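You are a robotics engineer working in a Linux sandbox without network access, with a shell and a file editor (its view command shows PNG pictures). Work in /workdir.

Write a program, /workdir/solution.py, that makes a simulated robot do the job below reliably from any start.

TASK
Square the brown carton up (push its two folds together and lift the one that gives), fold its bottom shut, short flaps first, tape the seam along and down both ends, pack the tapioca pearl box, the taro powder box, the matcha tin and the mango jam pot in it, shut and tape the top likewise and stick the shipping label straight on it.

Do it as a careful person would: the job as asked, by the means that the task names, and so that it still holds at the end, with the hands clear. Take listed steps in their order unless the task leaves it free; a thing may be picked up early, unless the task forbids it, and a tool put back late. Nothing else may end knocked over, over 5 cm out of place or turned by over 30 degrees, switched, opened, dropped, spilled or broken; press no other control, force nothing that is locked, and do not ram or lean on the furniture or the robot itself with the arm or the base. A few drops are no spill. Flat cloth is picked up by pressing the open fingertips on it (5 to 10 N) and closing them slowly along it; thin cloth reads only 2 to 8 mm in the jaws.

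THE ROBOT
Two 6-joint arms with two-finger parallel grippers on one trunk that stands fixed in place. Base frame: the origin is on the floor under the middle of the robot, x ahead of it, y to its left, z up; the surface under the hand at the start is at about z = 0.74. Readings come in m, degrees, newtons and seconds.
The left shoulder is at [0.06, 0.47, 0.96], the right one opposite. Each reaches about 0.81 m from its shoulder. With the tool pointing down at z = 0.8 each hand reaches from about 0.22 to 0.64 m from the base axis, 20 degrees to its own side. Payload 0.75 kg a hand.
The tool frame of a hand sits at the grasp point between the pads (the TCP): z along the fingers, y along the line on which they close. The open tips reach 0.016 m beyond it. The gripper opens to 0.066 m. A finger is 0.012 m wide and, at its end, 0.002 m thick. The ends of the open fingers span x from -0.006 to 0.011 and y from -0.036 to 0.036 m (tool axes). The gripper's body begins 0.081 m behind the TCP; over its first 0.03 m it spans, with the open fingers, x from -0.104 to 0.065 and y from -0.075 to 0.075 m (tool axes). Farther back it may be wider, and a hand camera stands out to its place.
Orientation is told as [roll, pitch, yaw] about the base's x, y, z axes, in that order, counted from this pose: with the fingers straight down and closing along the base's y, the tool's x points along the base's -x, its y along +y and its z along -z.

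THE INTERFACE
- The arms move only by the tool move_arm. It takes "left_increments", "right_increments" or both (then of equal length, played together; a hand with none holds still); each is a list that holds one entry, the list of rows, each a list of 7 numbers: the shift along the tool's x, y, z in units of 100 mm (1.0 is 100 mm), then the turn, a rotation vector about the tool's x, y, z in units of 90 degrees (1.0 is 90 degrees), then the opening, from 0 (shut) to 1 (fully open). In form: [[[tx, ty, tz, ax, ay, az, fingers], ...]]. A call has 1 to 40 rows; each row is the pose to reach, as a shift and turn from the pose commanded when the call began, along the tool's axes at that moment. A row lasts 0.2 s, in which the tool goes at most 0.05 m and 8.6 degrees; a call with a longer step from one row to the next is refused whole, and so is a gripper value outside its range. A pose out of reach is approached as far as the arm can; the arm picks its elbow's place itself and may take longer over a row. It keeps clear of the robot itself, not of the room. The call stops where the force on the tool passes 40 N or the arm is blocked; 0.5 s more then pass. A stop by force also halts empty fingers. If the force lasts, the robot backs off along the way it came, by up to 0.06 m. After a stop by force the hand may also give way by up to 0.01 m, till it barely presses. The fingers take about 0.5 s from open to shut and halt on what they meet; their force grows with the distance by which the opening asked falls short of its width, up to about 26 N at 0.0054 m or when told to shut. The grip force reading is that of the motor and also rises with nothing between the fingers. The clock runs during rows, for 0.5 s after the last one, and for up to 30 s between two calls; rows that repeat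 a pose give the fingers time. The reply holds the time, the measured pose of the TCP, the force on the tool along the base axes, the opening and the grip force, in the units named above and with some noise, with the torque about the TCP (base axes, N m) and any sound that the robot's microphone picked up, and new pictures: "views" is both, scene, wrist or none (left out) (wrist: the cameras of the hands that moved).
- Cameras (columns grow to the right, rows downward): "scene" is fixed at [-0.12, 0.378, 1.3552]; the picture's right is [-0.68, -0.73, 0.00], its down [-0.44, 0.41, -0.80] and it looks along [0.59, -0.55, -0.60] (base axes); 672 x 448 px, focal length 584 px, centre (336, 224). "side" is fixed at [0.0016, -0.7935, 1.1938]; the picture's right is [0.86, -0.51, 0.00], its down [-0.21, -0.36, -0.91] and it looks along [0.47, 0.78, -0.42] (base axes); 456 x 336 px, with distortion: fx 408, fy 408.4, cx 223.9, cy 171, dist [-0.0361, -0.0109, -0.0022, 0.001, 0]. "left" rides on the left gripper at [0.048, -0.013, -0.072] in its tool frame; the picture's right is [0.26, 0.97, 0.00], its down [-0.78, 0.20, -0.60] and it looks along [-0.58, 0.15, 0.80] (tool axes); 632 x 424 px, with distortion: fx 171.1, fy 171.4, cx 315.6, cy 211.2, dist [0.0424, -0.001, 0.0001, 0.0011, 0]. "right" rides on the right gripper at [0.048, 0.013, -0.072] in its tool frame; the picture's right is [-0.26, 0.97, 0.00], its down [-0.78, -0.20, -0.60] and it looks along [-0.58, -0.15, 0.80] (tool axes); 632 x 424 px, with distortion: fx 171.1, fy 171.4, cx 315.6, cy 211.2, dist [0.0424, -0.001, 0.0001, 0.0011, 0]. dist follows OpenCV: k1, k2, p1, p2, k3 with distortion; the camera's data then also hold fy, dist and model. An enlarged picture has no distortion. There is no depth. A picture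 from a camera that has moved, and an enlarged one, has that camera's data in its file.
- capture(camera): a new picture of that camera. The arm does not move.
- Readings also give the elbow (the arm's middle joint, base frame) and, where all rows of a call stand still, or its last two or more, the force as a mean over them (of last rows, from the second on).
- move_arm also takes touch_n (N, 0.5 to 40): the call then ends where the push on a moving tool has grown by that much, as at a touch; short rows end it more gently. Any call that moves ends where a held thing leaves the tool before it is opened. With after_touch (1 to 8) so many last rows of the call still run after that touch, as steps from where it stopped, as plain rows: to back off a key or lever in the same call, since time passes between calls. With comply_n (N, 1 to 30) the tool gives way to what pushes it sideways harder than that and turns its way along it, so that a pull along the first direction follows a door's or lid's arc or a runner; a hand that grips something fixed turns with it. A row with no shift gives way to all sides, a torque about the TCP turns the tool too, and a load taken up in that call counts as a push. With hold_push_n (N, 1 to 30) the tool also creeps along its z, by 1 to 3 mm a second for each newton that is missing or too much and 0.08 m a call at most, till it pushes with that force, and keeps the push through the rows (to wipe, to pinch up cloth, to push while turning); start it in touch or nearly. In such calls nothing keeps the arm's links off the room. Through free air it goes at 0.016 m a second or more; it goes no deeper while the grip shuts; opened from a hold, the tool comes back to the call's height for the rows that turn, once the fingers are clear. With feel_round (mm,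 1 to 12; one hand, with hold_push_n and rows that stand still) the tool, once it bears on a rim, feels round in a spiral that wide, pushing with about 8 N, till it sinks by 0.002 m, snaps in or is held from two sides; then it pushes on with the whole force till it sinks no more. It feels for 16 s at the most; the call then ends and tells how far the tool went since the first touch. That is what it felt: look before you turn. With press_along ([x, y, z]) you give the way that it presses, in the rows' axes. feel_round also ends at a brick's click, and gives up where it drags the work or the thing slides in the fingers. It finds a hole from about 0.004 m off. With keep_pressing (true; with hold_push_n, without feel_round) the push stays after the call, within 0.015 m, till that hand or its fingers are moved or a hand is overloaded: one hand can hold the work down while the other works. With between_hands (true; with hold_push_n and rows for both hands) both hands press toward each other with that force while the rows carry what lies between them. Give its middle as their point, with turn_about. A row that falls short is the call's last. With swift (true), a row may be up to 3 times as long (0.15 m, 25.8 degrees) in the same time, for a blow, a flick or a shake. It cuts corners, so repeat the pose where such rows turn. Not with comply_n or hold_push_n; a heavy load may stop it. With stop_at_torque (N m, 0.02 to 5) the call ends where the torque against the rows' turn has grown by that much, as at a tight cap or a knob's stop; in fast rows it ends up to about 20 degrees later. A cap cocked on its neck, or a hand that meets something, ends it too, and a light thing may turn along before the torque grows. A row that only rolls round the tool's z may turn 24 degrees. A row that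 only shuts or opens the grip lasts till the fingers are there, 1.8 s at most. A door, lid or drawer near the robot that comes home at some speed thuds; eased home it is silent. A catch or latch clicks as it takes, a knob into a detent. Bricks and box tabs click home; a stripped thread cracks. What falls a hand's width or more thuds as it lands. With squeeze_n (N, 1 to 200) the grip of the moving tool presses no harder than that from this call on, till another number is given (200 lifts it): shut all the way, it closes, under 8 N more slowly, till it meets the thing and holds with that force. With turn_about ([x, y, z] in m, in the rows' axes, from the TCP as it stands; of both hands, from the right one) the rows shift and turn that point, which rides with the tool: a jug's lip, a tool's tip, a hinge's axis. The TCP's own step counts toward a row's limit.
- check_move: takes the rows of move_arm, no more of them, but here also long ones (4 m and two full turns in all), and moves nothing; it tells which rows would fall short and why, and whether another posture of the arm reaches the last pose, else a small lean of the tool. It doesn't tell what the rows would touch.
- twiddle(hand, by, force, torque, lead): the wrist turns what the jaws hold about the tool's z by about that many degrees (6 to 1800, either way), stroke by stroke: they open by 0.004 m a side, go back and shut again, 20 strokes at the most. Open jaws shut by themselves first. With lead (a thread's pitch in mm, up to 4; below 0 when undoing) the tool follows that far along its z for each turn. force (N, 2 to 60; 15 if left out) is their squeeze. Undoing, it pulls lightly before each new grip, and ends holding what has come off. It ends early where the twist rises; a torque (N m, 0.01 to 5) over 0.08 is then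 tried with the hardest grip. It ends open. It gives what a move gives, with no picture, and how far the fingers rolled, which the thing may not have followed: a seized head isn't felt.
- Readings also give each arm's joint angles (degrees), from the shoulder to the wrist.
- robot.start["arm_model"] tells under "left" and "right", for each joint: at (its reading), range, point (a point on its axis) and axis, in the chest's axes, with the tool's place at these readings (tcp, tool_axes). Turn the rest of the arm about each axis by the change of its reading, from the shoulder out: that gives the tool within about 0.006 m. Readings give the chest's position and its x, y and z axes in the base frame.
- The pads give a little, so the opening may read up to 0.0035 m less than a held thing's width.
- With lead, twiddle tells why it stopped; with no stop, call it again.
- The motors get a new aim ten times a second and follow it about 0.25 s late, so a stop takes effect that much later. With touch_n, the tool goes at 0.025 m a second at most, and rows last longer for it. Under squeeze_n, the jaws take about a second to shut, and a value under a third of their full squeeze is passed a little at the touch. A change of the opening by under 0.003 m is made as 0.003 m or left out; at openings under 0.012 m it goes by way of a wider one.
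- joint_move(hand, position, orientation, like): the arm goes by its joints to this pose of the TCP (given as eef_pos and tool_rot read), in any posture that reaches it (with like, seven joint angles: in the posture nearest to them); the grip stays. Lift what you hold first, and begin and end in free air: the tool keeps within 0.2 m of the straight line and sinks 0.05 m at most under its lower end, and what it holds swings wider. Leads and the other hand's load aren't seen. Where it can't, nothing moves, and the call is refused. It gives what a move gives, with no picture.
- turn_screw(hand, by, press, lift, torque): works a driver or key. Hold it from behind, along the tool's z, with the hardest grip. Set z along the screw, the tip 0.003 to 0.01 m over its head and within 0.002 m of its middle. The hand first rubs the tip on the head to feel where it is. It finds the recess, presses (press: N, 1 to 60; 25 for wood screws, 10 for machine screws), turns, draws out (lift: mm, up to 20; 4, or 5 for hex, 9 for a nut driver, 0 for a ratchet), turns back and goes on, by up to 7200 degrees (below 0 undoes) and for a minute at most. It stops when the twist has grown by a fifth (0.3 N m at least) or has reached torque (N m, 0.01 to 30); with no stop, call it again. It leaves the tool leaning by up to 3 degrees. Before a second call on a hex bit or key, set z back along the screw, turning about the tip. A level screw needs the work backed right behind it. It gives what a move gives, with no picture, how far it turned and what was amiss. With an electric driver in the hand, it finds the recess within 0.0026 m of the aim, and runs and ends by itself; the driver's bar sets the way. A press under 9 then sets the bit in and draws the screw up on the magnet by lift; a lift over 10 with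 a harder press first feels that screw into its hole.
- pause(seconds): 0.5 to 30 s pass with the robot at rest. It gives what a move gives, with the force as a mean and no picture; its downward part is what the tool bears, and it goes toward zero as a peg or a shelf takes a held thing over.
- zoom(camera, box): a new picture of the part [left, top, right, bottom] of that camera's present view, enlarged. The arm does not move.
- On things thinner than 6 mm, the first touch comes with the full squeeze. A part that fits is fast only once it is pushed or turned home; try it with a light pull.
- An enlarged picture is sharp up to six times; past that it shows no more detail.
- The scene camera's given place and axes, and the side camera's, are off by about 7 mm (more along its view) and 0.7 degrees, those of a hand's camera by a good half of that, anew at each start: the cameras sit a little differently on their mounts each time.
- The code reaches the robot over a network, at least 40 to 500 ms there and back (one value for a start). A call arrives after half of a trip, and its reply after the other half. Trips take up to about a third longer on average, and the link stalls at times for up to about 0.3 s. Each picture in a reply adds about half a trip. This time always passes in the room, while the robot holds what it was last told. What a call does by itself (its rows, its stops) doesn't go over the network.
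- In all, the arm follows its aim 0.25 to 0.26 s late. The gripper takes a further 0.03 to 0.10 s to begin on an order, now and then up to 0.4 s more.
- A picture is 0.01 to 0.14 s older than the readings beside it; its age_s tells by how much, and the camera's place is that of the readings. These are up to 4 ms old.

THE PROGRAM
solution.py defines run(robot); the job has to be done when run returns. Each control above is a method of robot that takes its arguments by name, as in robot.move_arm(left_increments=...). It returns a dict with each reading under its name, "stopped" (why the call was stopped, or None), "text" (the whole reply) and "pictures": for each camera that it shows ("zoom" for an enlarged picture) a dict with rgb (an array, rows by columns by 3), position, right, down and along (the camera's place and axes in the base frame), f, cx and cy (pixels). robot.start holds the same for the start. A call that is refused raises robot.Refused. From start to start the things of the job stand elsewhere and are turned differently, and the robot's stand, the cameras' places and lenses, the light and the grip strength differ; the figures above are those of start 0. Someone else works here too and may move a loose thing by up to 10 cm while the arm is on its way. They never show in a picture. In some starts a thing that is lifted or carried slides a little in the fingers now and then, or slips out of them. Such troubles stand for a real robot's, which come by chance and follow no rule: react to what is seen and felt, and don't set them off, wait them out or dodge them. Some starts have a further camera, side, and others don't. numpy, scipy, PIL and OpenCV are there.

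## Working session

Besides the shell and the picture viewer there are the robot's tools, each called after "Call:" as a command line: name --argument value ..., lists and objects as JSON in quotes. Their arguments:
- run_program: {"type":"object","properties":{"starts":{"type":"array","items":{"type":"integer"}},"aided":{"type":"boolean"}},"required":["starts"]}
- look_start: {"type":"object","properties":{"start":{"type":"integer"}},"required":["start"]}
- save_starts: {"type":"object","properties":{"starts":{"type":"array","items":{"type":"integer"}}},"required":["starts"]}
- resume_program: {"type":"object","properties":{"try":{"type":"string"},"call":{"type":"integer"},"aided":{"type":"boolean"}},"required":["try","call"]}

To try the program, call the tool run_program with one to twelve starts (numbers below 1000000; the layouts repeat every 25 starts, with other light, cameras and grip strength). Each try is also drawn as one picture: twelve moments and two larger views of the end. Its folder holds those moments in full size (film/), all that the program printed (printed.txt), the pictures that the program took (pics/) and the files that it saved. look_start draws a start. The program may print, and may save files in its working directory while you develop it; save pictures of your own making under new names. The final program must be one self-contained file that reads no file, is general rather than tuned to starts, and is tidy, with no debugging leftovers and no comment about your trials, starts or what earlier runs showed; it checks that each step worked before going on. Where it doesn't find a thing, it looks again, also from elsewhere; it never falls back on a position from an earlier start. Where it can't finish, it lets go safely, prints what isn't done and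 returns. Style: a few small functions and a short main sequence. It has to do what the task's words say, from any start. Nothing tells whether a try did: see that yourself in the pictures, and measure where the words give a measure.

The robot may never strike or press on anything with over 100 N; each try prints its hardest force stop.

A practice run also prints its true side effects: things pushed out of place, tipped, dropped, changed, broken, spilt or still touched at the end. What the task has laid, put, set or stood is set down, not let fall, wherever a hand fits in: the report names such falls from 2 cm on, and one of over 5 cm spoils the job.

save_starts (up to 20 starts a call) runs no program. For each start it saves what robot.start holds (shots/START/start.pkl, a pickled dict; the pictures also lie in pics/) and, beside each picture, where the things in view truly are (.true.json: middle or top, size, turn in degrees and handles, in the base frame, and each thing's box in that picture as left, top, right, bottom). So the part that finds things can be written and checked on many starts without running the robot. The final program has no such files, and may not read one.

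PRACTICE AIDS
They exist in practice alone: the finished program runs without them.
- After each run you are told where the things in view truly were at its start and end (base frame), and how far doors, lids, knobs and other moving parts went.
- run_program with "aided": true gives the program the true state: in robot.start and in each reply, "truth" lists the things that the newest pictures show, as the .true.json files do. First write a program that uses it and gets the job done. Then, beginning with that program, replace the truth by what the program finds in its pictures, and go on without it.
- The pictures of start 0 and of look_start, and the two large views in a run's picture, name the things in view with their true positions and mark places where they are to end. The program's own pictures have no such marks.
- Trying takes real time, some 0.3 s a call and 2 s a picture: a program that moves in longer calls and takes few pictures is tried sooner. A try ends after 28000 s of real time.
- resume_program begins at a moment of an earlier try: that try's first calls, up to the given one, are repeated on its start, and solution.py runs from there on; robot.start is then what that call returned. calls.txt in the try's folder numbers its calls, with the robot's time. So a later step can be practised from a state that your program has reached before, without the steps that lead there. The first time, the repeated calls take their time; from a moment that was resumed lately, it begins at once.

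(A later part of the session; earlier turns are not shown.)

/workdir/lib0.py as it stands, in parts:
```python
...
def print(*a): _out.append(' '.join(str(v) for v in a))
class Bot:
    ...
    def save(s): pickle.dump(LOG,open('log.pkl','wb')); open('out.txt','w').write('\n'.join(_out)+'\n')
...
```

Call:
run_program --starts '[501,503,506,507,509,510,511,514,515,517,519,520]'

```text
start 501: the program ran to its end; ended at 1492 s after 636 calls; force stops 0; side effects: none; picture: runs/131_start501/film.png
truly, at the start (base frame, m): brown carton middle [0.435, -0.125, 0.742], turned -62.0 degrees; tapioca pearl box middle [0.321, 0.245, 0.76], turned -9.0 degrees; brown carton inside top [0.395, -0.146, 0.828], turned -62.0 degrees; taro powder box middle [0.352, 0.101, 0.758], turned 67.0 degrees; matcha tin middle [0.465, 0.144, 0.76], turned 144.0 degrees; mango jam pot middle [0.601, 0.278, 0.76], turned 63.0 degrees; shipping label middle [0.59, 0.152, 0.815], turned -123.0 degrees; brown carton left bottom flap middle [0.339, -0.136, 0.749], turned to 0.0 degrees (shut 90.0, open 0.0); brown carton front bottom flap middle [0.352, -0.169, 0.742], turned to 0.0 degrees (shut 90.0, open 0.0); brown carton left wall middle [0.418, -0.094, 0.749], turned to 2.0 degrees (shut 90.0, open 0.0); brown carton left top flap middle [0.498, -0.051, 0.749], turned to 0.0 degrees (shut 90.0, open 0.0); brown carton back bottom flap middle [0.432, -0.319, 0.752], turned to 0.0 degrees (shut 90.0, open 0.0); brown carton front top flap middle [0.517, -0.081, 0.742], turned to 0.0 degrees (shut 90.0, open 0.0); brown carton back wall middle [0.515, -0.275, 0.752], turned to 178.0 degrees (shut 90.0, open 0.0); brown carton right bottom flap middle [0.452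, -0.348, 0.745], turned to -0.0 degrees (shut 90.0, open 0.0); brown carton right wall middle [0.531, -0.306, 0.745], turned to 2.0 degrees (shut 90.0, open 0.0)
truly, at the end (base frame, m): brown carton middle [0.404, -0.083, 0.792], turned -35.0 degrees; tapioca pearl box middle [0.427, -0.152, 0.767], turned 139.0 degrees; brown carton inside top [0.354, -0.154, 0.748], turned -35.0 degrees; taro powder box middle [0.333, -0.088, 0.765], turned 145.0 degrees; matcha tin middle [0.377, -0.217, 0.768], turned 77.0 degrees; mango jam pot middle [0.286, -0.148, 0.768], turned 114.0 degrees; shipping label middle [0.379, -0.121, 0.846], turned -125.0 degrees; brown carton right top flap middle [0.418, -0.199, 0.839], turned to 90.0 degrees (shut 90.0, open 0.0); brown carton back top flap middle [0.328, -0.189, 0.843], turned to 90.1 degrees (shut 90.0, open 0.0); brown carton back wall middle [0.303, -0.224, 0.792], turned to 89.9 degrees (shut 90.0, open 0.0); brown carton right wall middle [0.453, -0.224, 0.792], turned to 90.1 degrees (shut 90.0, open 0.0); red tape gun middle [0.512, -0.508, 0.769], turned 25.0 degrees; brown carton front top flap middle [0.379, -0.118, 0.843], turned to 90.3 degrees (shut 90.0, open 0.0); brown carton left top flap middle [0.289, -0.108, 0.839], turned to 90.0 degrees (shut 90.0, open 0.0); label feeder middle [0.611, 0.138, 0.777], turned -123.0 degrees; brown carton back bottom flap middle [0.328, -0.189, 0.742], turned to 90.0 degrees (shut 90.0, open 0.0)
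truly, parts that move: brown carton left bottom flap turns from 90 (shut) to 0 (open) degrees: 0 at the start, -0.9 to 140.9 on the way, 89.7 at the end; brown carton front bottom flap turns from 90 (shut) to 0 (open) degrees: 0 at the start, -7.2 to 90.4 on the way, 90 at the end; brown carton left wall turns from 90 (shut) to 0 (open) degrees: 2 at the start, 2 to 135 on the way, 90.1 at the end; brown carton left top flap turns from 90 (shut) to 0 (open) degrees: 0 at the start, 0 to 125.5 on the way, 90 at the end; brown carton back bottom flap turns from 90 (shut) to 0 (open) degrees: 0 at the start, -4.6 to 90.4 on the way, 90 at the end; brown carton front top flap turns from 90 (shut) to 0 (open) degrees: 0 at the start, -5.4 to 90.3 on the way, 90.3 at the end; brown carton back wall turns from 90 (shut) to 0 (open) degrees: 178 at the start, 45 to 178 on the way, 89.9 at the end; brown carton right bottom flap turns from 90 (shut) to 0 (open) degrees: -0 at the start, -0 to 138.1 on the way, 89.7 at the end
The carton is packed, taped and labelled.

start 503: the program ran to its end; ended at 1671 s after 705 calls; force stops 0; side effects: none; picture: runs/131_start503/film.png
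truly, at the start (base frame, m): brown carton middle [0.44, -0.105, 0.742], turned -90.0 degrees; tapioca pearl box middle [0.311, 0.12, 0.76], turned -105.0 degrees; brown carton inside top [0.395, -0.105, 0.828], turned -90.0 degrees; taro powder box middle [0.411, 0.244, 0.758], turned 79.0 degrees; matcha tin middle [0.443, 0.141, 0.76], turned 53.0 degrees; mango jam pot middle [0.523, 0.271, 0.76], turned 62.0 degrees; shipping label middle [0.605, 0.14, 0.815], turned -90.0 degrees; brown carton left bottom flap middle [0.35, -0.07, 0.749], turned to 0.0 degrees (shut 90.0, open 0.0); brown carton front bottom flap middle [0.346, -0.105, 0.742], turned to 0.0 degrees (shut 90.0, open 0.0); brown carton left wall middle [0.44, -0.07, 0.749], turned to 2.0 degrees (shut 90.0, open 0.0); brown carton back bottom flap middle [0.346, -0.275, 0.752], turned to 0.0 degrees (shut 90.0, open 0.0); brown carton left top flap middle [0.53, -0.07, 0.749], turned to 0.0 degrees (shut 90.0, open 0.0); brown carton right bottom flap middle [0.35, -0.31, 0.745], turned to -0.0 degrees (shut 90.0, open 0.0); label feeder middle [0.631, 0.14, 0.777], turned -90.0 degrees; brown carton back wall middle [0.44, -0.275, 0.752], turned to 178.0 degrees (shut 90.0, open 0.0); brown carton front top flap middle [0.534, -0.105, 0.742], turned to 0.0 degrees (shut 90.0, open 0.0)
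truly, at the end (base frame, m): brown carton middle [0.402, -0.088, 0.792], turned -43.0 degrees; tapioca pearl box middle [0.415, -0.161, 0.767], turned 136.0 degrees; brown carton inside top [0.343, -0.151, 0.748], turned -43.0 degrees; taro powder box middle [0.332, -0.083, 0.765], turned 140.0 degrees; matcha tin middle [0.357, -0.217, 0.768], turned -35.0 degrees; mango jam pot middle [0.276, -0.138, 0.768], turned -178.0 degrees; shipping label middle [0.371, -0.124, 0.845], turned -135.0 degrees; brown carton right top flap middle [0.401, -0.205, 0.839], turned to 90.0 degrees (shut 90.0, open 0.0); brown carton back top flap middle [0.313, -0.184, 0.843], turned to 90.1 degrees (shut 90.0, open 0.0); red tape gun middle [0.464, -0.517, 0.769], turned 10.0 degrees; brown carton right wall middle [0.432, -0.235, 0.792], turned to 89.8 degrees (shut 90.0, open 0.0); brown carton back wall middle [0.284, -0.215, 0.792], turned to 90.2 degrees (shut 90.0, open 0.0); brown carton front top flap middle [0.372, -0.12, 0.843], turned to 90.3 degrees (shut 90.0, open 0.0); brown carton left top flap middle [0.285, -0.098, 0.839], turned to 90.0 degrees (shut 90.0, open 0.0); brown carton back bottom flap middle [0.313, -0.184, 0.742], turned to 90.0 degrees (shut 90.0, open 0.0); label feeder middle [0.631, 0.14, 0.777], turned -90.0 degrees
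truly, parts that move: brown carton left bottom flap turns from 90 (shut) to 0 (open) degrees: 0 at the start, 0 to 140.9 on the way, 89.7 at the end; brown carton front bottom flap turns from 90 (shut) to 0 (open) degrees: 0 at the start, -7.1 to 90.5 on the way, 90 at the end; brown carton left wall turns from 90 (shut) to 0 (open) degrees: 2 at the start, 2 to 135 on the way, 89.8 at the end; brown carton back bottom flap turns from 90 (shut) to 0 (open) degrees: 0 at the start, -4.7 to 90.5 on the way, 90 at the end; brown carton left top flap turns from 90 (shut) to 0 (open) degrees: 0 at the start, 0 to 125.5 on the way, 90 at the end; brown carton right bottom flap turns from 90 (shut) to 0 (open) degrees: -0 at the start, -1 to 134.5 on the way, 89.7 at the end; brown carton back wall turns from 90 (shut) to 0 (open) degrees: 178 at the start, 45 to 178 on the way, 90.2 at the end; brown carton front top flap turns from 90 (shut) to 0 (open) degrees: 0 at the start, -4.4 to 90.3 on the way, 90.3 at the end
Trying again: the tapioca pearl box is not where it was.
The carton is packed, taped and labelled.

start 506: the program ran to its end; ended at 1401 s after 634 calls; force stops 0; side effects: none; picture: runs/131_start506/film.png
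truly, at the start (base frame, m): brown carton middle [0.424, -0.096, 0.742], turned -90.0 degrees; tapioca pearl box middle [0.343, 0.208, 0.76], turned 73.0 degrees; brown carton inside top [0.379, -0.096, 0.828], turned -90.0 degrees; taro powder box middle [0.399, 0.312, 0.758], turned -16.0 degrees; matcha tin middle [0.543, 0.244, 0.76], turned 76.0 degrees; mango jam pot middle [0.462, 0.106, 0.76], turned 127.0 degrees; shipping label middle [0.666, 0.119, 0.815], turned -112.0 degrees; brown carton left bottom flap middle [0.334, -0.061, 0.749], turned to 0.0 degrees (shut 90.0, open 0.0); brown carton front bottom flap middle [0.33, -0.096, 0.742], turned to 0.0 degrees (shut 90.0, open 0.0); brown carton left wall middle [0.423, -0.061, 0.749], turned to 2.0 degrees (shut 90.0, open 0.0); brown carton back bottom flap middle [0.33, -0.266, 0.752], turned to 0.0 degrees (shut 90.0, open 0.0); brown carton left top flap middle [0.513, -0.06, 0.749], turned to 0.0 degrees (shut 90.0, open 0.0); brown carton back wall middle [0.424, -0.266, 0.752], turned to 178.0 degrees (shut 90.0, open 0.0); brown carton front top flap middle [0.517, -0.095, 0.742], turned to 0.0 degrees (shut 90.0, open 0.0); brown carton right bottom flap middle [0.334, -0.301, 0.745], turned to -0.0 degrees (shut 90.0, open 0.0); brown carton right wall middle [0.424, -0.301, 0.745], turned to 2.0 degrees (shut 90.0, open 0.0)
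truly, at the end (base frame, m): brown carton middle [0.411, -0.079, 0.792], turned -44.0 degrees; tapioca pearl box middle [0.421, -0.15, 0.767], turned -45.0 degrees; brown carton inside top [0.351, -0.142, 0.748], turned -44.0 degrees; taro powder box middle [0.34, -0.07, 0.765], turned -41.0 degrees; matcha tin middle [0.365, -0.207, 0.768], turned -13.0 degrees; mango jam pot middle [0.283, -0.125, 0.768], turned -116.0 degrees; shipping label middle [0.379, -0.11, 0.845], turned -134.0 degrees; brown carton right top flap middle [0.407, -0.196, 0.839], turned to 90.0 degrees (shut 90.0, open 0.0); red tape gun middle [0.469, -0.468, 0.769], turned 15.0 degrees; brown carton back top flap middle [0.32, -0.173, 0.843], turned to 90.1 degrees (shut 90.0, open 0.0); brown carton right wall middle [0.438, -0.226, 0.792], turned to 90.2 degrees (shut 90.0, open 0.0); brown carton back wall middle [0.29, -0.204, 0.792], turned to 89.8 degrees (shut 90.0, open 0.0); brown carton front top flap middle [0.381, -0.11, 0.843], turned to 90.3 degrees (shut 90.0, open 0.0); brown carton right bottom flap middle [0.407, -0.196, 0.745], turned to 89.7 degrees (shut 90.0, open 0.0); brown carton left top flap middle [0.294, -0.087, 0.839], turned to 90.0 degrees (shut 90.0, open 0.0); brown carton back bottom flap middle [0.32, -0.173, 0.742], turned to 90.0 degrees (shut 90.0, open 0.0)
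truly, parts that move: brown carton left bottom flap turns from 90 (shut) to 0 (open) degrees: 0 at the start, 0 to 139.8 on the way, 89.7 at the end; brown carton front bottom flap turns from 90 (shut) to 0 (open) degrees: 0 at the start, -8.8 to 90.5 on the way, 90 at the end; brown carton left wall turns from 90 (shut) to 0 (open) degrees: 2 at the start, 2 to 135 on the way, 90.2 at the end; brown carton back bottom flap turns from 90 (shut) to 0 (open) degrees: 0 at the start, -3.9 to 90.5 on the way, 90 at the end; brown carton left top flap turns from 90 (shut) to 0 (open) degrees: 0 at the start, -0.9 to 125.6 on the way, 90 at the end; brown carton back wall turns from 90 (shut) to 0 (open) degrees: 178 at the start, 45 to 178 on the way, 89.8 at the end; brown carton front top flap turns from 90 (shut) to 0 (open) degrees: 0 at the start, -5.6 to 90.3 on the way, 90.3 at the end; brown carton right bottom flap turns from 90 (shut) to 0 (open) degrees: -0 at the start, -0.8 to 141.5 on the way, 89.7 at the end
The carton is packed, taped and labelled.

start 507: the program ran to its end; ended at 1428 s after 660 calls; force stops 0; side effects: none; picture: runs/131_start507/film.png
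truly, at the start (base frame, m): brown carton middle [0.391, -0.183, 0.742], turned -71.0 degrees; tapioca pearl box middle [0.312, 0.067, 0.76], turned 28.0 degrees; brown carton inside top [0.349, -0.198, 0.828], turned -71.0 degrees; taro powder box middle [0.413, 0.025, 0.758], turned -99.0 degrees; matcha tin middle [0.345, 0.171, 0.76], turned -125.0 degrees; mango jam pot middle [0.454, 0.136, 0.76], turned 55.0 degrees; shipping label middle [0.603, 0.04, 0.815], turned -109.0 degrees; brown carton left wall middle [0.379, -0.15, 0.749], turned to 2.0 degrees (shut 90.0, open 0.0); brown carton left top flap middle [0.464, -0.12, 0.749], turned to 0.0 degrees (shut 90.0, open 0.0); brown carton left bottom flap middle [0.294, -0.18, 0.749], turned to 0.0 degrees (shut 90.0, open 0.0); brown carton front bottom flap middle [0.302, -0.214, 0.742], turned to 0.0 degrees (shut 90.0, open 0.0); brown carton front top flap middle [0.479, -0.152, 0.742], turned to 0.0 degrees (shut 90.0, open 0.0); brown carton back wall middle [0.447, -0.343, 0.752], turned to 178.0 degrees (shut 90.0, open 0.0); label feeder middle [0.627, 0.032, 0.777], turned -109.0 degrees; brown carton back bottom flap middle [0.359, -0.374, 0.752], turned to 0.0 degrees (shut 90.0, open 0.0); brown carton right wall middle [0.459, -0.377, 0.745], turned to 2.0 degrees (shut 90.0, open 0.0)
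truly, at the end (base frame, m): brown carton middle [0.395, -0.081, 0.792], turned -37.0 degrees; tapioca pearl box middle [0.415, -0.147, 0.767], turned -44.0 degrees; brown carton inside top [0.342, -0.15, 0.748], turned -37.0 degrees; taro powder box middle [0.321, -0.083, 0.765], turned -37.0 degrees; matcha tin middle [0.359, -0.211, 0.768], turned 152.0 degrees; mango jam pot middle [0.272, -0.142, 0.768], turned 151.0 degrees; shipping label middle [0.368, -0.117, 0.845], turned -128.0 degrees; brown carton right top flap middle [0.405, -0.197, 0.839], turned to 90.0 degrees (shut 90.0, open 0.0); brown carton back top flap middle [0.315, -0.184, 0.843], turned to 90.1 degrees (shut 90.0, open 0.0); brown carton back wall middle [0.289, -0.218, 0.792], turned to 89.6 degrees (shut 90.0, open 0.0); brown carton right wall middle [0.439, -0.223, 0.792], turned to 90.4 degrees (shut 90.0, open 0.0); red tape gun middle [0.413, -0.609, 0.769], turned 23.0 degrees; brown carton front top flap middle [0.368, -0.115, 0.843], turned to 90.3 degrees (shut 90.0, open 0.0); brown carton left top flap middle [0.279, -0.102, 0.839], turned to 90.0 degrees (shut 90.0, open 0.0); brown carton back bottom flap middle [0.315, -0.184, 0.742], turned to 90.0 degrees (shut 90.0, open 0.0); brown carton left wall middle [0.244, -0.076, 0.792], turned to 90.4 degrees (shut 90.0, open 0.0)
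truly, parts that move: brown carton left wall turns from 90 (shut) to 0 (open) degrees: 2 at the start, 2 to 135 on the way, 90.4 at the end; brown carton left top flap turns from 90 (shut) to 0 (open) degrees: 0 at the start, 0 to 125.5 on the way, 90 at the end; brown carton left bottom flap turns from 90 (shut) to 0 (open) degrees: 0 at the start, 0 to 139.9 on the way, 89.7 at the end; brown carton front bottom flap turns from 90 (shut) to 0 (open) degrees: 0 at the start, -7.9 to 90.4 on the way, 90 at the end; brown carton front top flap turns from 90 (shut) to 0 (open) degrees: 0 at the start, -5.6 to 90.3 on the way, 90.3 at the end; brown carton back wall turns from 90 (shut) to 0 (open) degrees: 178 at the start, 45 to 178 on the way, 89.6 at the end; brown carton back bottom flap turns from 90 (shut) to 0 (open) degrees: 0 at the start, -4.5 to 90.4 on the way, 90 at the end; brown carton right wall turns from 90 (shut) to 0 (open) degrees: 2 at the start, 2 to 135 on the way, 90.4 at the end
The carton is packed, taped and labelled.

start 509: the program ran to its end; ended at 1632 s after 686 calls; force stops 0; side effects: none; picture: runs/131_start509/film.png
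truly, at the start (base frame, m): brown carton middle [0.39, -0.105, 0.742], turned -90.0 degrees; tapioca pearl box middle [0.25, 0.088, 0.76], turned -162.0 degrees; brown carton inside top [0.345, -0.105, 0.828], turned -90.0 degrees; taro powder box middle [0.399, 0.269, 0.758], turned 6.0 degrees; matcha tin middle [0.445, 0.09, 0.76], turned -90.0 degrees; mango jam pot middle [0.379, 0.181, 0.76], turned -120.0 degrees; shipping label middle [0.555, 0.14, 0.815], turned -90.0 degrees; brown carton left bottom flap middle [0.3, -0.07, 0.749], turned to 0.0 degrees (shut 90.0, open 0.0); brown carton front bottom flap middle [0.296, -0.105, 0.742], turned to 0.0 degrees (shut 90.0, open 0.0); brown carton left wall middle [0.39, -0.07, 0.749], turned to 2.0 degrees (shut 90.0, open 0.0); brown carton back bottom flap middle [0.296, -0.275, 0.752], turned to 0.0 degrees (shut 90.0, open 0.0); label feeder middle [0.581, 0.14, 0.777], turned -90.0 degrees; brown carton left top flap middle [0.48, -0.07, 0.749], turned to 0.0 degrees (shut 90.0, open 0.0); brown carton back wall middle [0.39, -0.275, 0.752], turned to 178.0 degrees (shut 90.0, open 0.0); brown carton front top flap middle [0.484, -0.105, 0.742], turned to 0.0 degrees (shut 90.0, open 0.0); brown carton right bottom flap middle [0.3, -0.31, 0.745], turned to -0.0 degrees (shut 90.0, open 0.0)
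truly, at the end (base frame, m): brown carton middle [0.399, -0.088, 0.792], turned -39.0 degrees; tapioca pearl box middle [0.421, -0.157, 0.767], turned 134.0 degrees; brown carton inside top [0.345, -0.156, 0.748], turned -39.0 degrees; taro powder box middle [0.33, -0.087, 0.765], turned -36.0 degrees; matcha tin middle [0.364, -0.22, 0.768], turned -159.0 degrees; mango jam pot middle [0.279, -0.15, 0.768], turned -25.0 degrees; shipping label middle [0.372, -0.123, 0.845], turned -129.0 degrees; brown carton right top flap middle [0.407, -0.205, 0.839], turned to 90.0 degrees (shut 90.0, open 0.0); red tape gun middle [0.415, -0.518, 0.769], turned 9.0 degrees; brown carton back top flap middle [0.318, -0.19, 0.843], turned to 89.9 degrees (shut 90.0, open 0.0); brown carton back wall middle [0.291, -0.224, 0.792], turned to 90.0 degrees (shut 90.0, open 0.0); brown carton right wall middle [0.44, -0.232, 0.792], turned to 90.0 degrees (shut 90.0, open 0.0); label feeder middle [0.581, 0.14, 0.777], turned -90.0 degrees; brown carton front top flap middle [0.372, -0.122, 0.843], turned to 90.3 degrees (shut 90.0, open 0.0); brown carton right bottom flap middle [0.407, -0.205, 0.745], turned to 89.7 degrees (shut 90.0, open 0.0); brown carton left top flap middle [0.284, -0.107, 0.839], turned to 90.0 degrees (shut 90.0, open 0.0)
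truly, parts that move: brown carton left bottom flap turns from 90 (shut) to 0 (open) degrees: 0 at the start, -0.9 to 140.9 on the way, 89.7 at the end; brown carton front bottom flap turns from 90 (shut) to 0 (open) degrees: 0 at the start, -7.6 to 90.4 on the way, 90 at the end; brown carton left wall turns from 90 (shut) to 0 (open) degrees: 2 at the start, 2 to 135 on the way, 90 at the end; brown carton back bottom flap turns from 90 (shut) to 0 (open) degrees: 0 at the start, -4 to 90.4 on the way, 90 at the end; brown carton left top flap turns from 90 (shut) to 0 (open) degrees: 0 at the start, 0 to 125.5 on the way, 90 at the end; brown carton back wall turns from 90 (shut) to 0 (open) degrees: 178 at the start, 45 to 178 on the way, 90 at the end; brown carton front top flap turns from 90 (shut) to 0 (open) degrees: 0 at the start, -4.9 to 90.3 on the way, 90.3 at the end; brown carton right bottom flap turns from 90 (shut) to 0 (open) degrees: -0 at the start, -0 to 137.8 on the way, 89.7 at the end
Trying again: the taro powder box is not where it was.
The carton is packed, taped and labelled.

start 510: the program ran to its end; ended at 1803 s after 785 calls; force stops 0; side effects: none; picture: runs/131_start510/film.png
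truly, at the start (base frame, m): brown carton middle [0.467, -0.115, 0.742], turned -90.0 degrees; tapioca pearl box middle [0.535, 0.059, 0.76], turned 0.0 degrees; brown carton inside top [0.422, -0.115, 0.828], turned -90.0 degrees; taro powder box middle [0.463, 0.322, 0.758], turned -72.0 degrees; matcha tin middle [0.562, 0.185, 0.76], turned -155.0 degrees; mango jam pot middle [0.341, 0.191, 0.76], turned -175.0 degrees; shipping label middle [0.653, 0.185, 0.815], turned -95.0 degrees; brown carton left bottom flap middle [0.377, -0.079, 0.749], turned to 0.0 degrees (shut 90.0, open 0.0); brown carton front bottom flap middle [0.373, -0.114, 0.742], turned to 0.0 degrees (shut 90.0, open 0.0); brown carton left wall middle [0.467, -0.08, 0.749], turned to 2.0 degrees (shut 90.0, open 0.0); brown carton back bottom flap middle [0.372, -0.284, 0.752], turned to 0.0 degrees (shut 90.0, open 0.0); brown carton left top flap middle [0.557, -0.08, 0.749], turned to 0.0 degrees (shut 90.0, open 0.0); brown carton back wall middle [0.466, -0.285, 0.752], turned to 178.0 degrees (shut 90.0, open 0.0); brown carton front top flap middle [0.56, -0.115, 0.742], turned to 0.0 degrees (shut 90.0, open 0.0); label feeder middle [0.679, 0.182, 0.777], turned -95.0 degrees; brown carton back top flap middle [0.56, -0.285, 0.752], turned to 0.0 degrees (shut 90.0, open 0.0)
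truly, at the end (base frame, m): brown carton middle [0.398, -0.086, 0.792], turned -39.0 degrees; tapioca pearl box middle [0.415, -0.156, 0.767], turned -40.0 degrees; brown carton inside top [0.344, -0.153, 0.748], turned -39.0 degrees; taro powder box middle [0.333, -0.086, 0.765], turned 148.0 degrees; matcha tin middle [0.363, -0.217, 0.768], turned 122.0 degrees; mango jam pot middle [0.279, -0.148, 0.768], turned -50.0 degrees; shipping label middle [0.372, -0.122, 0.845], turned -130.0 degrees; brown carton right top flap middle [0.405, -0.203, 0.839], turned to 90.0 degrees (shut 90.0, open 0.0); brown carton back top flap middle [0.317, -0.188, 0.843], turned to 90.0 degrees (shut 90.0, open 0.0); brown carton back wall middle [0.29, -0.222, 0.792], turned to 90.6 degrees (shut 90.0, open 0.0); brown carton right wall middle [0.439, -0.23, 0.792], turned to 89.4 degrees (shut 90.0, open 0.0); red tape gun middle [0.499, -0.496, 0.769], turned 17.0 degrees; brown carton front top flap middle [0.371, -0.119, 0.843], turned to 90.3 degrees (shut 90.0, open 0.0); brown carton left top flap middle [0.283, -0.104, 0.839], turned to 90.0 degrees (shut 90.0, open 0.0); brown carton back bottom flap middle [0.317, -0.188, 0.742], turned to 90.0 degrees (shut 90.0, open 0.0); brown carton left wall middle [0.249, -0.077, 0.792], turned to 89.4 degrees (shut 90.0, open 0.0)
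truly, parts that move: brown carton left bottom flap turns from 90 (shut) to 0 (open) degrees: 0 at the start, -0.8 to 142.4 on the way, 89.7 at the end; brown carton front bottom flap turns from 90 (shut) to 0 (open) degrees: 0 at the start, -7.8 to 90.5 on the way, 90 at the end; brown carton left wall turns from 90 (shut) to 0 (open) degrees: 2 at the start, 2 to 135 on the way, 89.4 at the end; brown carton back bottom flap turns from 90 (shut) to 0 (open) degrees: 0 at the start, -4.3 to 90.5 on the way, 90 at the end; brown carton left top flap turns from 90 (shut) to 0 (open) degrees: 0 at the start, 0 to 125.5 on the way, 90 at the end; brown carton back wall turns from 90 (shut) to 0 (open) degrees: 178 at the start, 45 to 178 on the way, 90.6 at the end; brown carton front top flap turns from 90 (shut) to 0 (open) degrees: 0 at the start, -5.3 to 90.3 on the way, 90.3 at the end; brown carton back top flap turns from 90 (shut) to 0 (open) degrees: 0 at the start, -2.4 to 90.3 on the way, 90 at the end
Trying again: something is in the way of the hand at the tapioca pearl box.
Trying again: an arm was stopped.
The carton is packed, taped and labelled.

start 511: the program ran to its end; ended at 1395 s after 647 calls; force stops 0; side effects: none; picture: runs/131_start511/film.png
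truly, at the start (base frame, m): brown carton middle [0.351, -0.109, 0.742], turned -81.0 degrees; tapioca pearl box middle [0.471, 0.086, 0.76], turned 93.0 degrees; brown carton inside top [0.307, -0.117, 0.828], turned -81.0 degrees; taro powder box middle [0.355, 0.346, 0.758], turned -26.0 degrees; matcha tin middle [0.327, 0.196, 0.76], turned 133.0 degrees; mango jam pot middle [0.374, 0.091, 0.76], turned -83.0 degrees; shipping label middle [0.577, 0.166, 0.815], turned -80.0 degrees; brown carton left bottom flap middle [0.257, -0.089, 0.749], turned to 0.0 degrees (shut 90.0, open 0.0); brown carton left wall middle [0.345, -0.075, 0.749], turned to 2.0 degrees (shut 90.0, open 0.0); brown carton front bottom flap middle [0.259, -0.125, 0.742], turned to 0.0 degrees (shut 90.0, open 0.0); brown carton left top flap middle [0.434, -0.06, 0.749], turned to 0.0 degrees (shut 90.0, open 0.0); label feeder middle [0.603, 0.17, 0.777], turned -80.0 degrees; brown carton front top flap middle [0.444, -0.094, 0.742], turned to 0.0 degrees (shut 90.0, open 0.0); brown carton back bottom flap middle [0.286, -0.292, 0.752], turned to 0.0 degrees (shut 90.0, open 0.0); brown carton back wall middle [0.379, -0.277, 0.752], turned to 178.0 degrees (shut 90.0, open 0.0); brown carton right bottom flap middle [0.296, -0.326, 0.745], turned to -0.0 degrees (shut 90.0, open 0.0)
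truly, at the end (base frame, m): brown carton middle [0.401, -0.085, 0.792], turned -38.0 degrees; tapioca pearl box middle [0.421, -0.154, 0.767], turned -43.0 degrees; brown carton inside top [0.348, -0.153, 0.748], turned -38.0 degrees; taro powder box middle [0.329, -0.088, 0.765], turned 144.0 degrees; matcha tin middle [0.365, -0.216, 0.768], turned 51.0 degrees; mango jam pot middle [0.278, -0.146, 0.768], turned 14.0 degrees; shipping label middle [0.374, -0.121, 0.845], turned -129.0 degrees; brown carton right top flap middle [0.411, -0.202, 0.839], turned to 90.0 degrees (shut 90.0, open 0.0); brown carton back top flap middle [0.323, -0.189, 0.843], turned to 90.0 degrees (shut 90.0, open 0.0); red tape gun middle [0.424, -0.556, 0.769], turned -3.0 degrees; brown carton back wall middle [0.297, -0.223, 0.792], turned to 90.7 degrees (shut 90.0, open 0.0); brown carton right wall middle [0.445, -0.228, 0.792], turned to 89.3 degrees (shut 90.0, open 0.0); brown carton front top flap middle [0.375, -0.119, 0.843], turned to 90.3 degrees (shut 90.0, open 0.0); label feeder middle [0.603, 0.17, 0.777], turned -81.0 degrees; brown carton left top flap middle [0.287, -0.106, 0.839], turned to 90.0 degrees (shut 90.0, open 0.0); brown carton back bottom flap middle [0.323, -0.189, 0.742], turned to 90.0 degrees (shut 90.0, open 0.0)
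truly, parts that move: brown carton left bottom flap turns from 90 (shut) to 0 (open) degrees: 0 at the start, 0 to 141.3 on the way, 89.7 at the end; brown carton left wall turns from 90 (shut) to 0 (open) degrees: 2 at the start, 2 to 135 on the way, 89.3 at the end; brown carton front bottom flap turns from 90 (shut) to 0 (open) degrees: 0 at the start, -7.4 to 90.5 on the way, 90 at the end; brown carton left top flap turns from 90 (shut) to 0 (open) degrees: 0 at the start, -0.7 to 125.5 on the way, 90 at the end; brown carton front top flap turns from 90 (shut) to 0 (open) degrees: 0 at the start, -4.7 to 90.3 on the way, 90.3 at the end; brown carton back bottom flap turns from 90 (shut) to 0 (open) degrees: 0 at the start, -4.5 to 90.5 on the way, 90 at the end; brown carton back wall turns from 90 (shut) to 0 (open) degrees: 178 at the start, 45 to 178 on the way, 90.7 at the end; brown carton right bottom flap turns from 90 (shut) to 0 (open) degrees: -0 at the start, -0.8 to 140.9 on the way, 89.7 at the end
The carton is packed, taped and labelled.

start 514: the program ran to its end; ended at 1660 s after 634 calls; force stops 0; side effects: none; picture: runs/131_start514/film.png
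truly, at the start (base frame, m): brown carton middle [0.34, -0.072, 0.742], turned -79.0 degrees; tapioca pearl box middle [0.343, 0.202, 0.76], turned -176.0 degrees; brown carton inside top [0.296, -0.08, 0.828], turned -79.0 degrees; taro powder box middle [0.416, 0.121, 0.758], turned 164.0 degrees; matcha tin middle [0.392, 0.292, 0.76], turned 3.0 degrees; mango jam pot middle [0.489, 0.29, 0.76], turned -67.0 degrees; shipping label middle [0.548, 0.142, 0.815], turned -93.0 degrees; brown carton left wall middle [0.333, -0.037, 0.749], turned to 2.0 degrees (shut 90.0, open 0.0); brown carton left top flap middle [0.421, -0.02, 0.749], turned to 0.0 degrees (shut 90.0, open 0.0); brown carton left bottom flap middle [0.245, -0.054, 0.749], turned to 0.0 degrees (shut 90.0, open 0.0); brown carton front top flap middle [0.432, -0.054, 0.742], turned to 0.0 degrees (shut 90.0, open 0.0); brown carton front bottom flap middle [0.247, -0.089, 0.742], turned to 0.0 degrees (shut 90.0, open 0.0); brown carton back wall middle [0.371, -0.239, 0.752], turned to 178.0 degrees (shut 90.0, open 0.0); brown carton back top flap middle [0.463, -0.221, 0.752], turned to 0.0 degrees (shut 90.0, open 0.0); brown carton back bottom flap middle [0.279, -0.256, 0.752], turned to 0.0 degrees (shut 90.0, open 0.0); label feeder middle [0.574, 0.141, 0.777], turned -93.0 degrees
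truly, at the end (base frame, m): brown carton middle [0.404, -0.082, 0.792], turned -42.0 degrees; tapioca pearl box middle [0.421, -0.154, 0.767], turned 134.0 degrees; brown carton inside top [0.346, -0.146, 0.748], turned -42.0 degrees; taro powder box middle [0.334, -0.076, 0.765], turned 142.0 degrees; matcha tin middle [0.361, -0.212, 0.768], turned -85.0 degrees; mango jam pot middle [0.279, -0.133, 0.768], turned 20.0 degrees; shipping label middle [0.374, -0.115, 0.845], turned -134.0 degrees; red tape gun middle [0.433, -0.439, 0.769], turned 32.0 degrees; brown carton right top flap middle [0.405, -0.199, 0.839], turned to 90.0 degrees (shut 90.0, open 0.0); brown carton back top flap middle [0.318, -0.179, 0.843], turned to 90.1 degrees (shut 90.0, open 0.0); brown carton right wall middle [0.437, -0.228, 0.792], turned to 89.6 degrees (shut 90.0, open 0.0); brown carton back wall middle [0.289, -0.211, 0.792], turned to 90.4 degrees (shut 90.0, open 0.0); label feeder middle [0.574, 0.141, 0.777], turned -93.0 degrees; brown carton front top flap middle [0.375, -0.114, 0.843], turned to 90.3 degrees (shut 90.0, open 0.0); brown carton left top flap middle [0.288, -0.093, 0.839], turned to 90.0 degrees (shut 90.0, open 0.0); brown carton back bottom flap middle [0.318, -0.179, 0.742], turned to 90.0 degrees (shut 90.0, open 0.0)
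truly, parts that move: brown carton left wall turns from 90 (shut) to 0 (open) degrees: 2 at the start, 2 to 135 on the way, 89.6 at the end; brown carton left top flap turns from 90 (shut) to 0 (open) degrees: 0 at the start, 0 to 125.5 on the way, 90 at the end; brown carton left bottom flap turns from 90 (shut) to 0 (open) degrees: 0 at the start, -0.4 to 141.5 on the way, 89.7 at the end; brown carton front top flap turns from 90 (shut) to 0 (open) degrees: 0 at the start, -5.1 to 90.3 on the way, 90.3 at the end; brown carton front bottom flap turns from 90 (shut) to 0 (open) degrees: 0 at the start, -7.7 to 90.4 on the way, 90 at the end; brown carton back wall turns from 90 (shut) to 0 (open) degrees: 178 at the start, 45 to 178 on the way, 90.4 at the end; brown carton back top flap turns from 90 (shut) to 0 (open) degrees: 0 at the start, -3.9 to 90.3 on the way, 90.1 at the end; brown carton back bottom flap turns from 90 (shut) to 0 (open) degrees: 0 at the start, -3.5 to 90.4 on the way, 90 at the end
The carton is packed, taped and labelled.

start 515: the program ran to its end; ended at 636 s after 272 calls; force stops 0; side effects: none; picture: runs/131_start515/film.png
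truly, at the start (base frame, m): brown carton middle [0.43, -0.181, 0.742], turned -73.0 degrees; tapioca pearl box middle [0.554, 0.233, 0.76], turned 4.0 degrees; brown carton inside top [0.388, -0.194, 0.828], turned -73.0 degrees; taro powder box middle [0.365, 0.037, 0.758], turned 128.0 degrees; matcha tin middle [0.632, -0.084, 0.76], turned 42.0 degrees; mango jam pot middle [0.324, 0.145, 0.76], turned 70.0 degrees; shipping label middle [0.576, 0.063, 0.815], turned -80.0 degrees; brown carton left bottom flap middle [0.334, -0.173, 0.749], turned to 0.0 degrees (shut 90.0, open 0.0); brown carton left wall middle [0.42, -0.147, 0.749], turned to 2.0 degrees (shut 90.0, open 0.0); brown carton front bottom flap middle [0.34, -0.208, 0.742], turned to 0.0 degrees (shut 90.0, open 0.0); brown carton left top flap middle [0.507, -0.122, 0.749], turned to 0.0 degrees (shut 90.0, open 0.0); brown carton front top flap middle [0.52, -0.154, 0.742], turned to 0.0 degrees (shut 90.0, open 0.0); brown carton back bottom flap middle [0.389, -0.371, 0.752], turned to 0.0 degrees (shut 90.0, open 0.0); brown carton back wall middle [0.479, -0.344, 0.752], turned to 178.0 degrees (shut 90.0, open 0.0); brown carton right bottom flap middle [0.403, -0.403, 0.745], turned to -0.0 degrees (shut 90.0, open 0.0); brown carton right wall middle [0.489, -0.378, 0.745], turned to 2.0 degrees (shut 90.0, open 0.0)
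truly, at the end (base frame, m): brown carton middle [0.43, -0.181, 0.742], turned -73.0 degrees; tapioca pearl box middle [0.554, 0.233, 0.76], turned 4.0 degrees; brown carton inside top [0.388, -0.194, 0.828], turned -73.0 degrees; taro powder box middle [0.297, 0.263, 0.758], turned -90.0 degrees; matcha tin middle [0.682, -0.087, 0.761], turned 39.0 degrees; mango jam pot middle [0.324, 0.145, 0.76], turned 70.0 degrees; shipping label middle [0.576, 0.063, 0.815], turned -80.0 degrees; brown carton back bottom flap middle [0.389, -0.371, 0.752], turned to 0.0 degrees (shut 90.0, open 0.0); brown carton right bottom flap middle [0.403, -0.403, 0.745], turned to -0.0 degrees (shut 90.0, open 0.0); brown carton back wall middle [0.479, -0.344, 0.752], turned to 178.0 degrees (shut 90.0, open 0.0); brown carton right wall middle [0.489, -0.378, 0.745], turned to 2.0 degrees (shut 90.0, open 0.0); red tape gun middle [0.456, -0.625, 0.769], turned 0.0 degrees; brown carton front bottom flap middle [0.34, -0.208, 0.742], turned to 0.0 degrees (shut 90.0, open 0.0); brown carton back top flap middle [0.569, -0.317, 0.752], turned to 0.0 degrees (shut 90.0, open 0.0); brown carton right top flap middle [0.575, -0.352, 0.745], turned to -0.0 degrees (shut 90.0, open 0.0); brown carton left bottom flap middle [0.334, -0.173, 0.749], turned to 0.0 degrees (shut 90.0, open 0.0)
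truly, parts that move: brown carton left bottom flap turns from 90 (shut) to 0 (open) degrees: 0 at the start, 0 to 0 on the way, 0 at the end; brown carton left wall turns from 90 (shut) to 0 (open) degrees: 2 at the start, 2 to 2 on the way, 2 at the end; brown carton front bottom flap turns from 90 (shut) to 0 (open) degrees: 0 at the start, 0 to 0 on the way, 0 at the end; brown carton left top flap turns from 90 (shut) to 0 (open) degrees: 0 at the start, 0 to 0 on the way, 0 at the end; brown carton front top flap turns from 90 (shut) to 0 (open) degrees: 0 at the start, 0 to 0 on the way, 0 at the end; brown carton back bottom flap turns from 90 (shut) to 0 (open) degrees: 0 at the start, 0 to 0 on the way, 0 at the end; brown carton back wall turns from 90 (shut) to 0 (open) degrees: 178 at the start, 178 to 178 on the way, 178 at the end; brown carton right bottom flap turns from 90 (shut) to 0 (open) degrees: -0 at the start, -0 to -0 on the way, -0 at the end
Trying again: the matcha tin is not where it was.
Trying again: the matcha tin is out of reach.
Trying again: the matcha tin is out of reach.
Gave up: the matcha tin is out of reach. Not done: make room on the table; open the flat carton; stand it bottom up; square it; fold the short bottom flaps; shut and tape the bottom; lay the tape gun aside; tip the carton over; stand it upright; bring it into place; pack the tapioca pearl box; pack the taro powder box; pack the matcha tin; pack the mango jam pot; fold the short top flaps; shut and tape the top; put the tape gun back; stick the label on.

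start 517: the program ran to its end; ended at 1398 s after 645 calls; force stops 0; side effects: none; picture: runs/131_start517/film.png
truly, at the start (base frame, m): brown carton middle [0.505, -0.151, 0.742], turned -87.0 degrees; tapioca pearl box middle [0.399, 0.216, 0.76], turned 129.0 degrees; brown carton inside top [0.46, -0.153, 0.828], turned -87.0 degrees; taro powder box middle [0.538, 0.078, 0.758], turned 83.0 degrees; matcha tin middle [0.621, 0.297, 0.76], turned 153.0 degrees; mango jam pot middle [0.359, 0.091, 0.76], turned -119.0 degrees; shipping label middle [0.651, 0.131, 0.815], turned -66.0 degrees; brown carton left bottom flap middle [0.413, -0.121, 0.749], turned to 0.0 degrees (shut 90.0, open 0.0); brown carton front bottom flap middle [0.411, -0.156, 0.742], turned to 0.0 degrees (shut 90.0, open 0.0); brown carton left wall middle [0.503, -0.116, 0.749], turned to 2.0 degrees (shut 90.0, open 0.0); brown carton back bottom flap middle [0.419, -0.326, 0.752], turned to 0.0 degrees (shut 90.0, open 0.0); brown carton left top flap middle [0.593, -0.112, 0.749], turned to 0.0 degrees (shut 90.0, open 0.0); brown carton right bottom flap middle [0.425, -0.361, 0.745], turned to -0.0 degrees (shut 90.0, open 0.0); brown carton back wall middle [0.513, -0.321, 0.752], turned to 178.0 degrees (shut 90.0, open 0.0); brown carton front top flap middle [0.598, -0.147, 0.742], turned to 0.0 degrees (shut 90.0, open 0.0); label feeder middle [0.674, 0.142, 0.777], turned -66.0 degrees
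truly, at the end (base frame, m): brown carton middle [0.399, -0.08, 0.792], turned -34.0 degrees; tapioca pearl box middle [0.425, -0.149, 0.767], turned -37.0 degrees; brown carton inside top [0.35, -0.152, 0.748], turned -34.0 degrees; taro powder box middle [0.332, -0.09, 0.765], turned -33.0 degrees; matcha tin middle [0.375, -0.216, 0.768], turned 28.0 degrees; mango jam pot middle [0.287, -0.153, 0.768], turned -35.0 degrees; shipping label middle [0.375, -0.116, 0.845], turned -126.0 degrees; brown carton back top flap middle [0.328, -0.19, 0.843], turned to 90.1 degrees (shut 90.0, open 0.0); brown carton right top flap middle [0.416, -0.197, 0.839], turned to 90.0 degrees (shut 90.0, open 0.0); brown carton back wall middle [0.304, -0.226, 0.792], turned to 90.9 degrees (shut 90.0, open 0.0); red tape gun middle [0.481, -0.522, 0.769], turned 17.0 degrees; brown carton right wall middle [0.453, -0.221, 0.792], turned to 89.1 degrees (shut 90.0, open 0.0); brown carton front top flap middle [0.375, -0.116, 0.843], turned to 90.3 degrees (shut 90.0, open 0.0); brown carton left top flap middle [0.286, -0.108, 0.839], turned to 90.0 degrees (shut 90.0, open 0.0); brown carton right bottom flap middle [0.416, -0.197, 0.745], turned to 89.7 degrees (shut 90.0, open 0.0); brown carton back bottom flap middle [0.328, -0.19, 0.742], turned to 90.0 degrees (shut 90.0, open 0.0)
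truly, parts that move: brown carton left bottom flap turns from 90 (shut) to 0 (open) degrees: 0 at the start, -1.1 to 142.2 on the way, 89.7 at the end; brown carton front bottom flap turns from 90 (shut) to 0 (open) degrees: 0 at the start, -7.1 to 90.4 on the way, 90 at the end; brown carton left wall turns from 90 (shut) to 0 (open) degrees: 2 at the start, 2 to 135 on the way, 89.1 at the end; brown carton back bottom flap turns from 90 (shut) to 0 (open) degrees: 0 at the start, -4.6 to 90.4 on the way, 90 at the end; brown carton left top flap turns from 90 (shut) to 0 (open) degrees: 0 at the start, 0 to 125.5 on the way, 90 at the end; brown carton right bottom flap turns from 90 (shut) to 0 (open) degrees: -0 at the start, -0 to 137.9 on the way, 89.7 at the end; brown carton back wall turns from 90 (shut) to 0 (open) degrees: 178 at the start, 45 to 178 on the way, 90.9 at the end; brown carton front top flap turns from 90 (shut) to 0 (open) degrees: 0 at the start, -5.3 to 90.3 on the way, 90.3 at the end
The carton is packed, taped and labelled.

start 519: the program ran to its end; ended at 1390 s after 637 calls; force stops 0; side effects: none; picture: runs/131_start519/film.png
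truly, at the start (base frame, m): brown carton middle [0.44, -0.105, 0.742], turned -90.0 degrees; tapioca pearl box middle [0.34, 0.072, 0.76], turned -75.0 degrees; brown carton inside top [0.395, -0.105, 0.828], turned -90.0 degrees; taro powder box middle [0.453, 0.104, 0.758], turned 110.0 degrees; matcha tin middle [0.36, 0.214, 0.76], turned -53.0 degrees; mango jam pot middle [0.457, 0.226, 0.76], turned -172.0 degrees; shipping label middle [0.605, 0.14, 0.815], turned -90.0 degrees; brown carton left bottom flap middle [0.35, -0.07, 0.749], turned to 0.0 degrees (shut 90.0, open 0.0); brown carton front bottom flap middle [0.346, -0.105, 0.742], turned to 0.0 degrees (shut 90.0, open 0.0); brown carton left wall middle [0.44, -0.07, 0.749], turned to 2.0 degrees (shut 90.0, open 0.0); brown carton back bottom flap middle [0.346, -0.275, 0.752], turned to 0.0 degrees (shut 90.0, open 0.0); brown carton back wall middle [0.44, -0.275, 0.752], turned to 178.0 degrees (shut 90.0, open 0.0); label feeder middle [0.631, 0.14, 0.777], turned -90.0 degrees; brown carton left top flap middle [0.53, -0.07, 0.749], turned to 0.0 degrees (shut 90.0, open 0.0); brown carton front top flap middle [0.534, -0.105, 0.742], turned to 0.0 degrees (shut 90.0, open 0.0); brown carton right bottom flap middle [0.35, -0.31, 0.745], turned to -0.0 degrees (shut 90.0, open 0.0)
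truly, at the end (base frame, m): brown carton middle [0.394, -0.084, 0.792], turned -37.0 degrees; tapioca pearl box middle [0.418, -0.153, 0.767], turned 136.0 degrees; brown carton inside top [0.342, -0.154, 0.748], turned -37.0 degrees; taro powder box middle [0.324, -0.089, 0.765], turned 143.0 degrees; matcha tin middle [0.362, -0.217, 0.768], turned -135.0 degrees; mango jam pot middle [0.275, -0.151, 0.768], turned -18.0 degrees; shipping label middle [0.366, -0.121, 0.845], turned -128.0 degrees; brown carton right top flap middle [0.405, -0.201, 0.839], turned to 90.0 degrees (shut 90.0, open 0.0); brown carton back top flap middle [0.316, -0.189, 0.843], turned to 90.0 degrees (shut 90.0, open 0.0); red tape gun middle [0.466, -0.521, 0.769], turned 10.0 degrees; brown carton back wall middle [0.29, -0.223, 0.792], turned to 90.3 degrees (shut 90.0, open 0.0); brown carton right wall middle [0.439, -0.227, 0.792], turned to 89.7 degrees (shut 90.0, open 0.0); brown carton front top flap middle [0.368, -0.119, 0.843], turned to 90.3 degrees (shut 90.0, open 0.0); brown carton left top flap middle [0.28, -0.106, 0.839], turned to 90.0 degrees (shut 90.0, open 0.0); brown carton back bottom flap middle [0.316, -0.189, 0.742], turned to 90.0 degrees (shut 90.0, open 0.0); label feeder middle [0.631, 0.14, 0.777], turned -90.0 degrees
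truly, parts that move: brown carton left bottom flap turns from 90 (shut) to 0 (open) degrees: 0 at the start, -1 to 141.2 on the way, 89.7 at the end; brown carton front bottom flap turns from 90 (shut) to 0 (open) degrees: 0 at the start, -6.7 to 90.5 on the way, 90 at the end; brown carton left wall turns from 90 (shut) to 0 (open) degrees: 2 at the start, 2 to 135 on the way, 89.7 at the end; brown carton back bottom flap turns from 90 (shut) to 0 (open) degrees: 0 at the start, -4.4 to 90.5 on the way, 90 at the end; brown carton back wall turns from 90 (shut) to 0 (open) degrees: 178 at the start, 45 to 178 on the way, 90.3 at the end; brown carton left top flap turns from 90 (shut) to 0 (open) degrees: 0 at the start, 0 to 125.5 on the way, 90 at the end; brown carton front top flap turns from 90 (shut) to 0 (open) degrees: 0 at the start, -6.7 to 90.3 on the way, 90.3 at the end; brown carton right bottom flap turns from 90 (shut) to 0 (open) degrees: -0 at the start, -1.2 to 137.6 on the way, 89.7 at the end
The carton is packed, taped and labelled.

start 520: the program ran to its end; ended at 1894 s after 863 calls; force stops 0; side effects: none; picture: runs/131_start520/film.png
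truly, at the start (base frame, m): brown carton middle [0.423, -0.142, 0.742], turned -60.0 degrees; tapioca pearl box middle [0.3, 0.129, 0.76], turned -70.0 degrees; brown carton inside top [0.384, -0.165, 0.828], turned -60.0 degrees; taro powder box middle [0.418, 0.182, 0.758], turned 100.0 degrees; matcha tin middle [0.534, 0.153, 0.76], turned 130.0 degrees; mango jam pot middle [0.514, 0.299, 0.76], turned -112.0 degrees; shipping label middle [0.656, 0.104, 0.815], turned -80.0 degrees; brown carton left bottom flap middle [0.327, -0.157, 0.749], turned to 0.0 degrees (shut 90.0, open 0.0); brown carton front bottom flap middle [0.342, -0.19, 0.742], turned to 0.0 degrees (shut 90.0, open 0.0); brown carton left wall middle [0.405, -0.112, 0.749], turned to 2.0 degrees (shut 90.0, open 0.0); brown carton left top flap middle [0.483, -0.066, 0.749], turned to 0.0 degrees (shut 90.0, open 0.0); brown carton front top flap middle [0.504, -0.095, 0.742], turned to 0.0 degrees (shut 90.0, open 0.0); label feeder middle [0.682, 0.109, 0.777], turned -80.0 degrees; brown carton back bottom flap middle [0.428, -0.336, 0.752], turned to 0.0 degrees (shut 90.0, open 0.0); brown carton back wall middle [0.509, -0.289, 0.752], turned to 178.0 degrees (shut 90.0, open 0.0)
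truly, at the end (base frame, m): brown carton middle [0.391, -0.091, 0.792], turned -36.0 degrees; tapioca pearl box middle [0.417, -0.155, 0.767], turned 137.0 degrees; brown carton inside top [0.34, -0.161, 0.748], turned -36.0 degrees; taro powder box middle [0.323, -0.098, 0.765], turned 144.0 degrees; matcha tin middle [0.36, -0.223, 0.768], turned 50.0 degrees; mango jam pot middle [0.275, -0.158, 0.768], turned -17.0 degrees; shipping label middle [0.366, -0.131, 0.845], turned -129.0 degrees; brown carton right top flap middle [0.403, -0.208, 0.839], turned to 90.0 degrees (shut 90.0, open 0.0); brown carton back top flap middle [0.314, -0.196, 0.843], turned to 90.0 degrees (shut 90.0, open 0.0); red tape gun middle [0.432, -0.54, 0.769], turned 2.0 degrees; brown carton right wall middle [0.438, -0.234, 0.792], turned to 89.7 degrees (shut 90.0, open 0.0); brown carton back wall middle [0.289, -0.231, 0.792], turned to 90.3 degrees (shut 90.0, open 0.0); brown carton front top flap middle [0.366, -0.126, 0.843], turned to 90.3 degrees (shut 90.0, open 0.0); brown carton left top flap middle [0.277, -0.114, 0.839], turned to 90.0 degrees (shut 90.0, open 0.0); brown carton back bottom flap middle [0.314, -0.196, 0.742], turned to 90.0 degrees (shut 90.0, open 0.0); brown carton front bottom flap middle [0.366, -0.126, 0.742], turned to 90.0 degrees (shut 90.0, open 0.0)
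truly, parts that move: brown carton left bottom flap turns from 90 (shut) to 0 (open) degrees: 0 at the start, -0.4 to 138.7 on the way, 89.7 at the end; brown carton front bottom flap turns from 90 (shut) to 0 (open) degrees: 0 at the start, -8.1 to 90.4 on the way, 90 at the end; brown carton left wall turns from 90 (shut) to 0 (open) degrees: 2 at the start, 2 to 135 on the way, 89.7 at the end; brown carton left top flap turns from 90 (shut) to 0 (open) degrees: 0 at the start, 0 to 125.5 on the way, 90 at the end; brown carton front top flap turns from 90 (shut) to 0 (open) degrees: 0 at the start, -5.2 to 90.3 on the way, 90.3 at the end; brown carton back bottom flap turns from 90 (shut) to 0 (open) degrees: 0 at the start, -4.7 to 90.4 on the way, 90 at the end; brown carton back wall turns from 90 (shut) to 0 (open) degrees: 178 at the start, 45 to 178 on the way, 90.3 at the end; brown carton right bottom flap turns from 90 (shut) to 0 (open) degrees: -0 at the start, -0.6 to 138.1 on the way, 89.7 at the end
Trying again: an arm was stopped.
Trying again: an arm was stopped.
Trying again: an arm was stopped.
Trying again: an arm was stopped.
Trying again: an arm was stopped.
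The carton is packed, taped and labelled.
```

```bash
cd /workdir
python3 tools/ends.py tmp/e131.png $(ls runs | grep ^131_ | grep -v 515) && python3 -c "
from PIL import Image
im=Image.open('/workdir/tmp/e131.png'); print(im.size); im.resize((1440,int(im.height*1440/im.width)),Image.LANCZOS).save('/workdir/tmp/e131s.png')"; sed -n '/^def confirm/,/^def /p;/^def look_round/,/^def /p' src/c_search.py
```

```text
(1920, 1152)
def confirm(rig, arm, name):
    """A last look from close by, before the hand goes for a thing."""
    before, aim = rig.places[name], arm.aim
    if not locate(rig, name, [look(rig, arm)]).near(before, 0.015, 12):
        raise Failed(f'the {name} is not where it was')
    if arm.aim is not aim:
        rig.travel(arm, *aim)
    return rig.places[name]


def find_carton(rig, model, arms):
def look_round(rig, arms):
    """Find the loose things on the table anew, each in the way of lying that fits it best."""
    views = list(tour(rig, arms))
    for ways, least in [(GUN_LIES, 0.42)] + [(LIES[name], 0.5) for name in GOODS if name not in rig.packed]:
        for name in ways:
            model = thing_model(name, rig.places.get(name, spot((0, 0, 0))))
            if least < 0.7 and spotted(rig, views, model, LOOKS[name][1]) and model.share > least:
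                rig.note('round', name, model)
                least, rig.places[name] = model.share, spot(model.numbers)
                forget(rig, ways)
                rig.things[name] = solid(name, rig.places[name])
```

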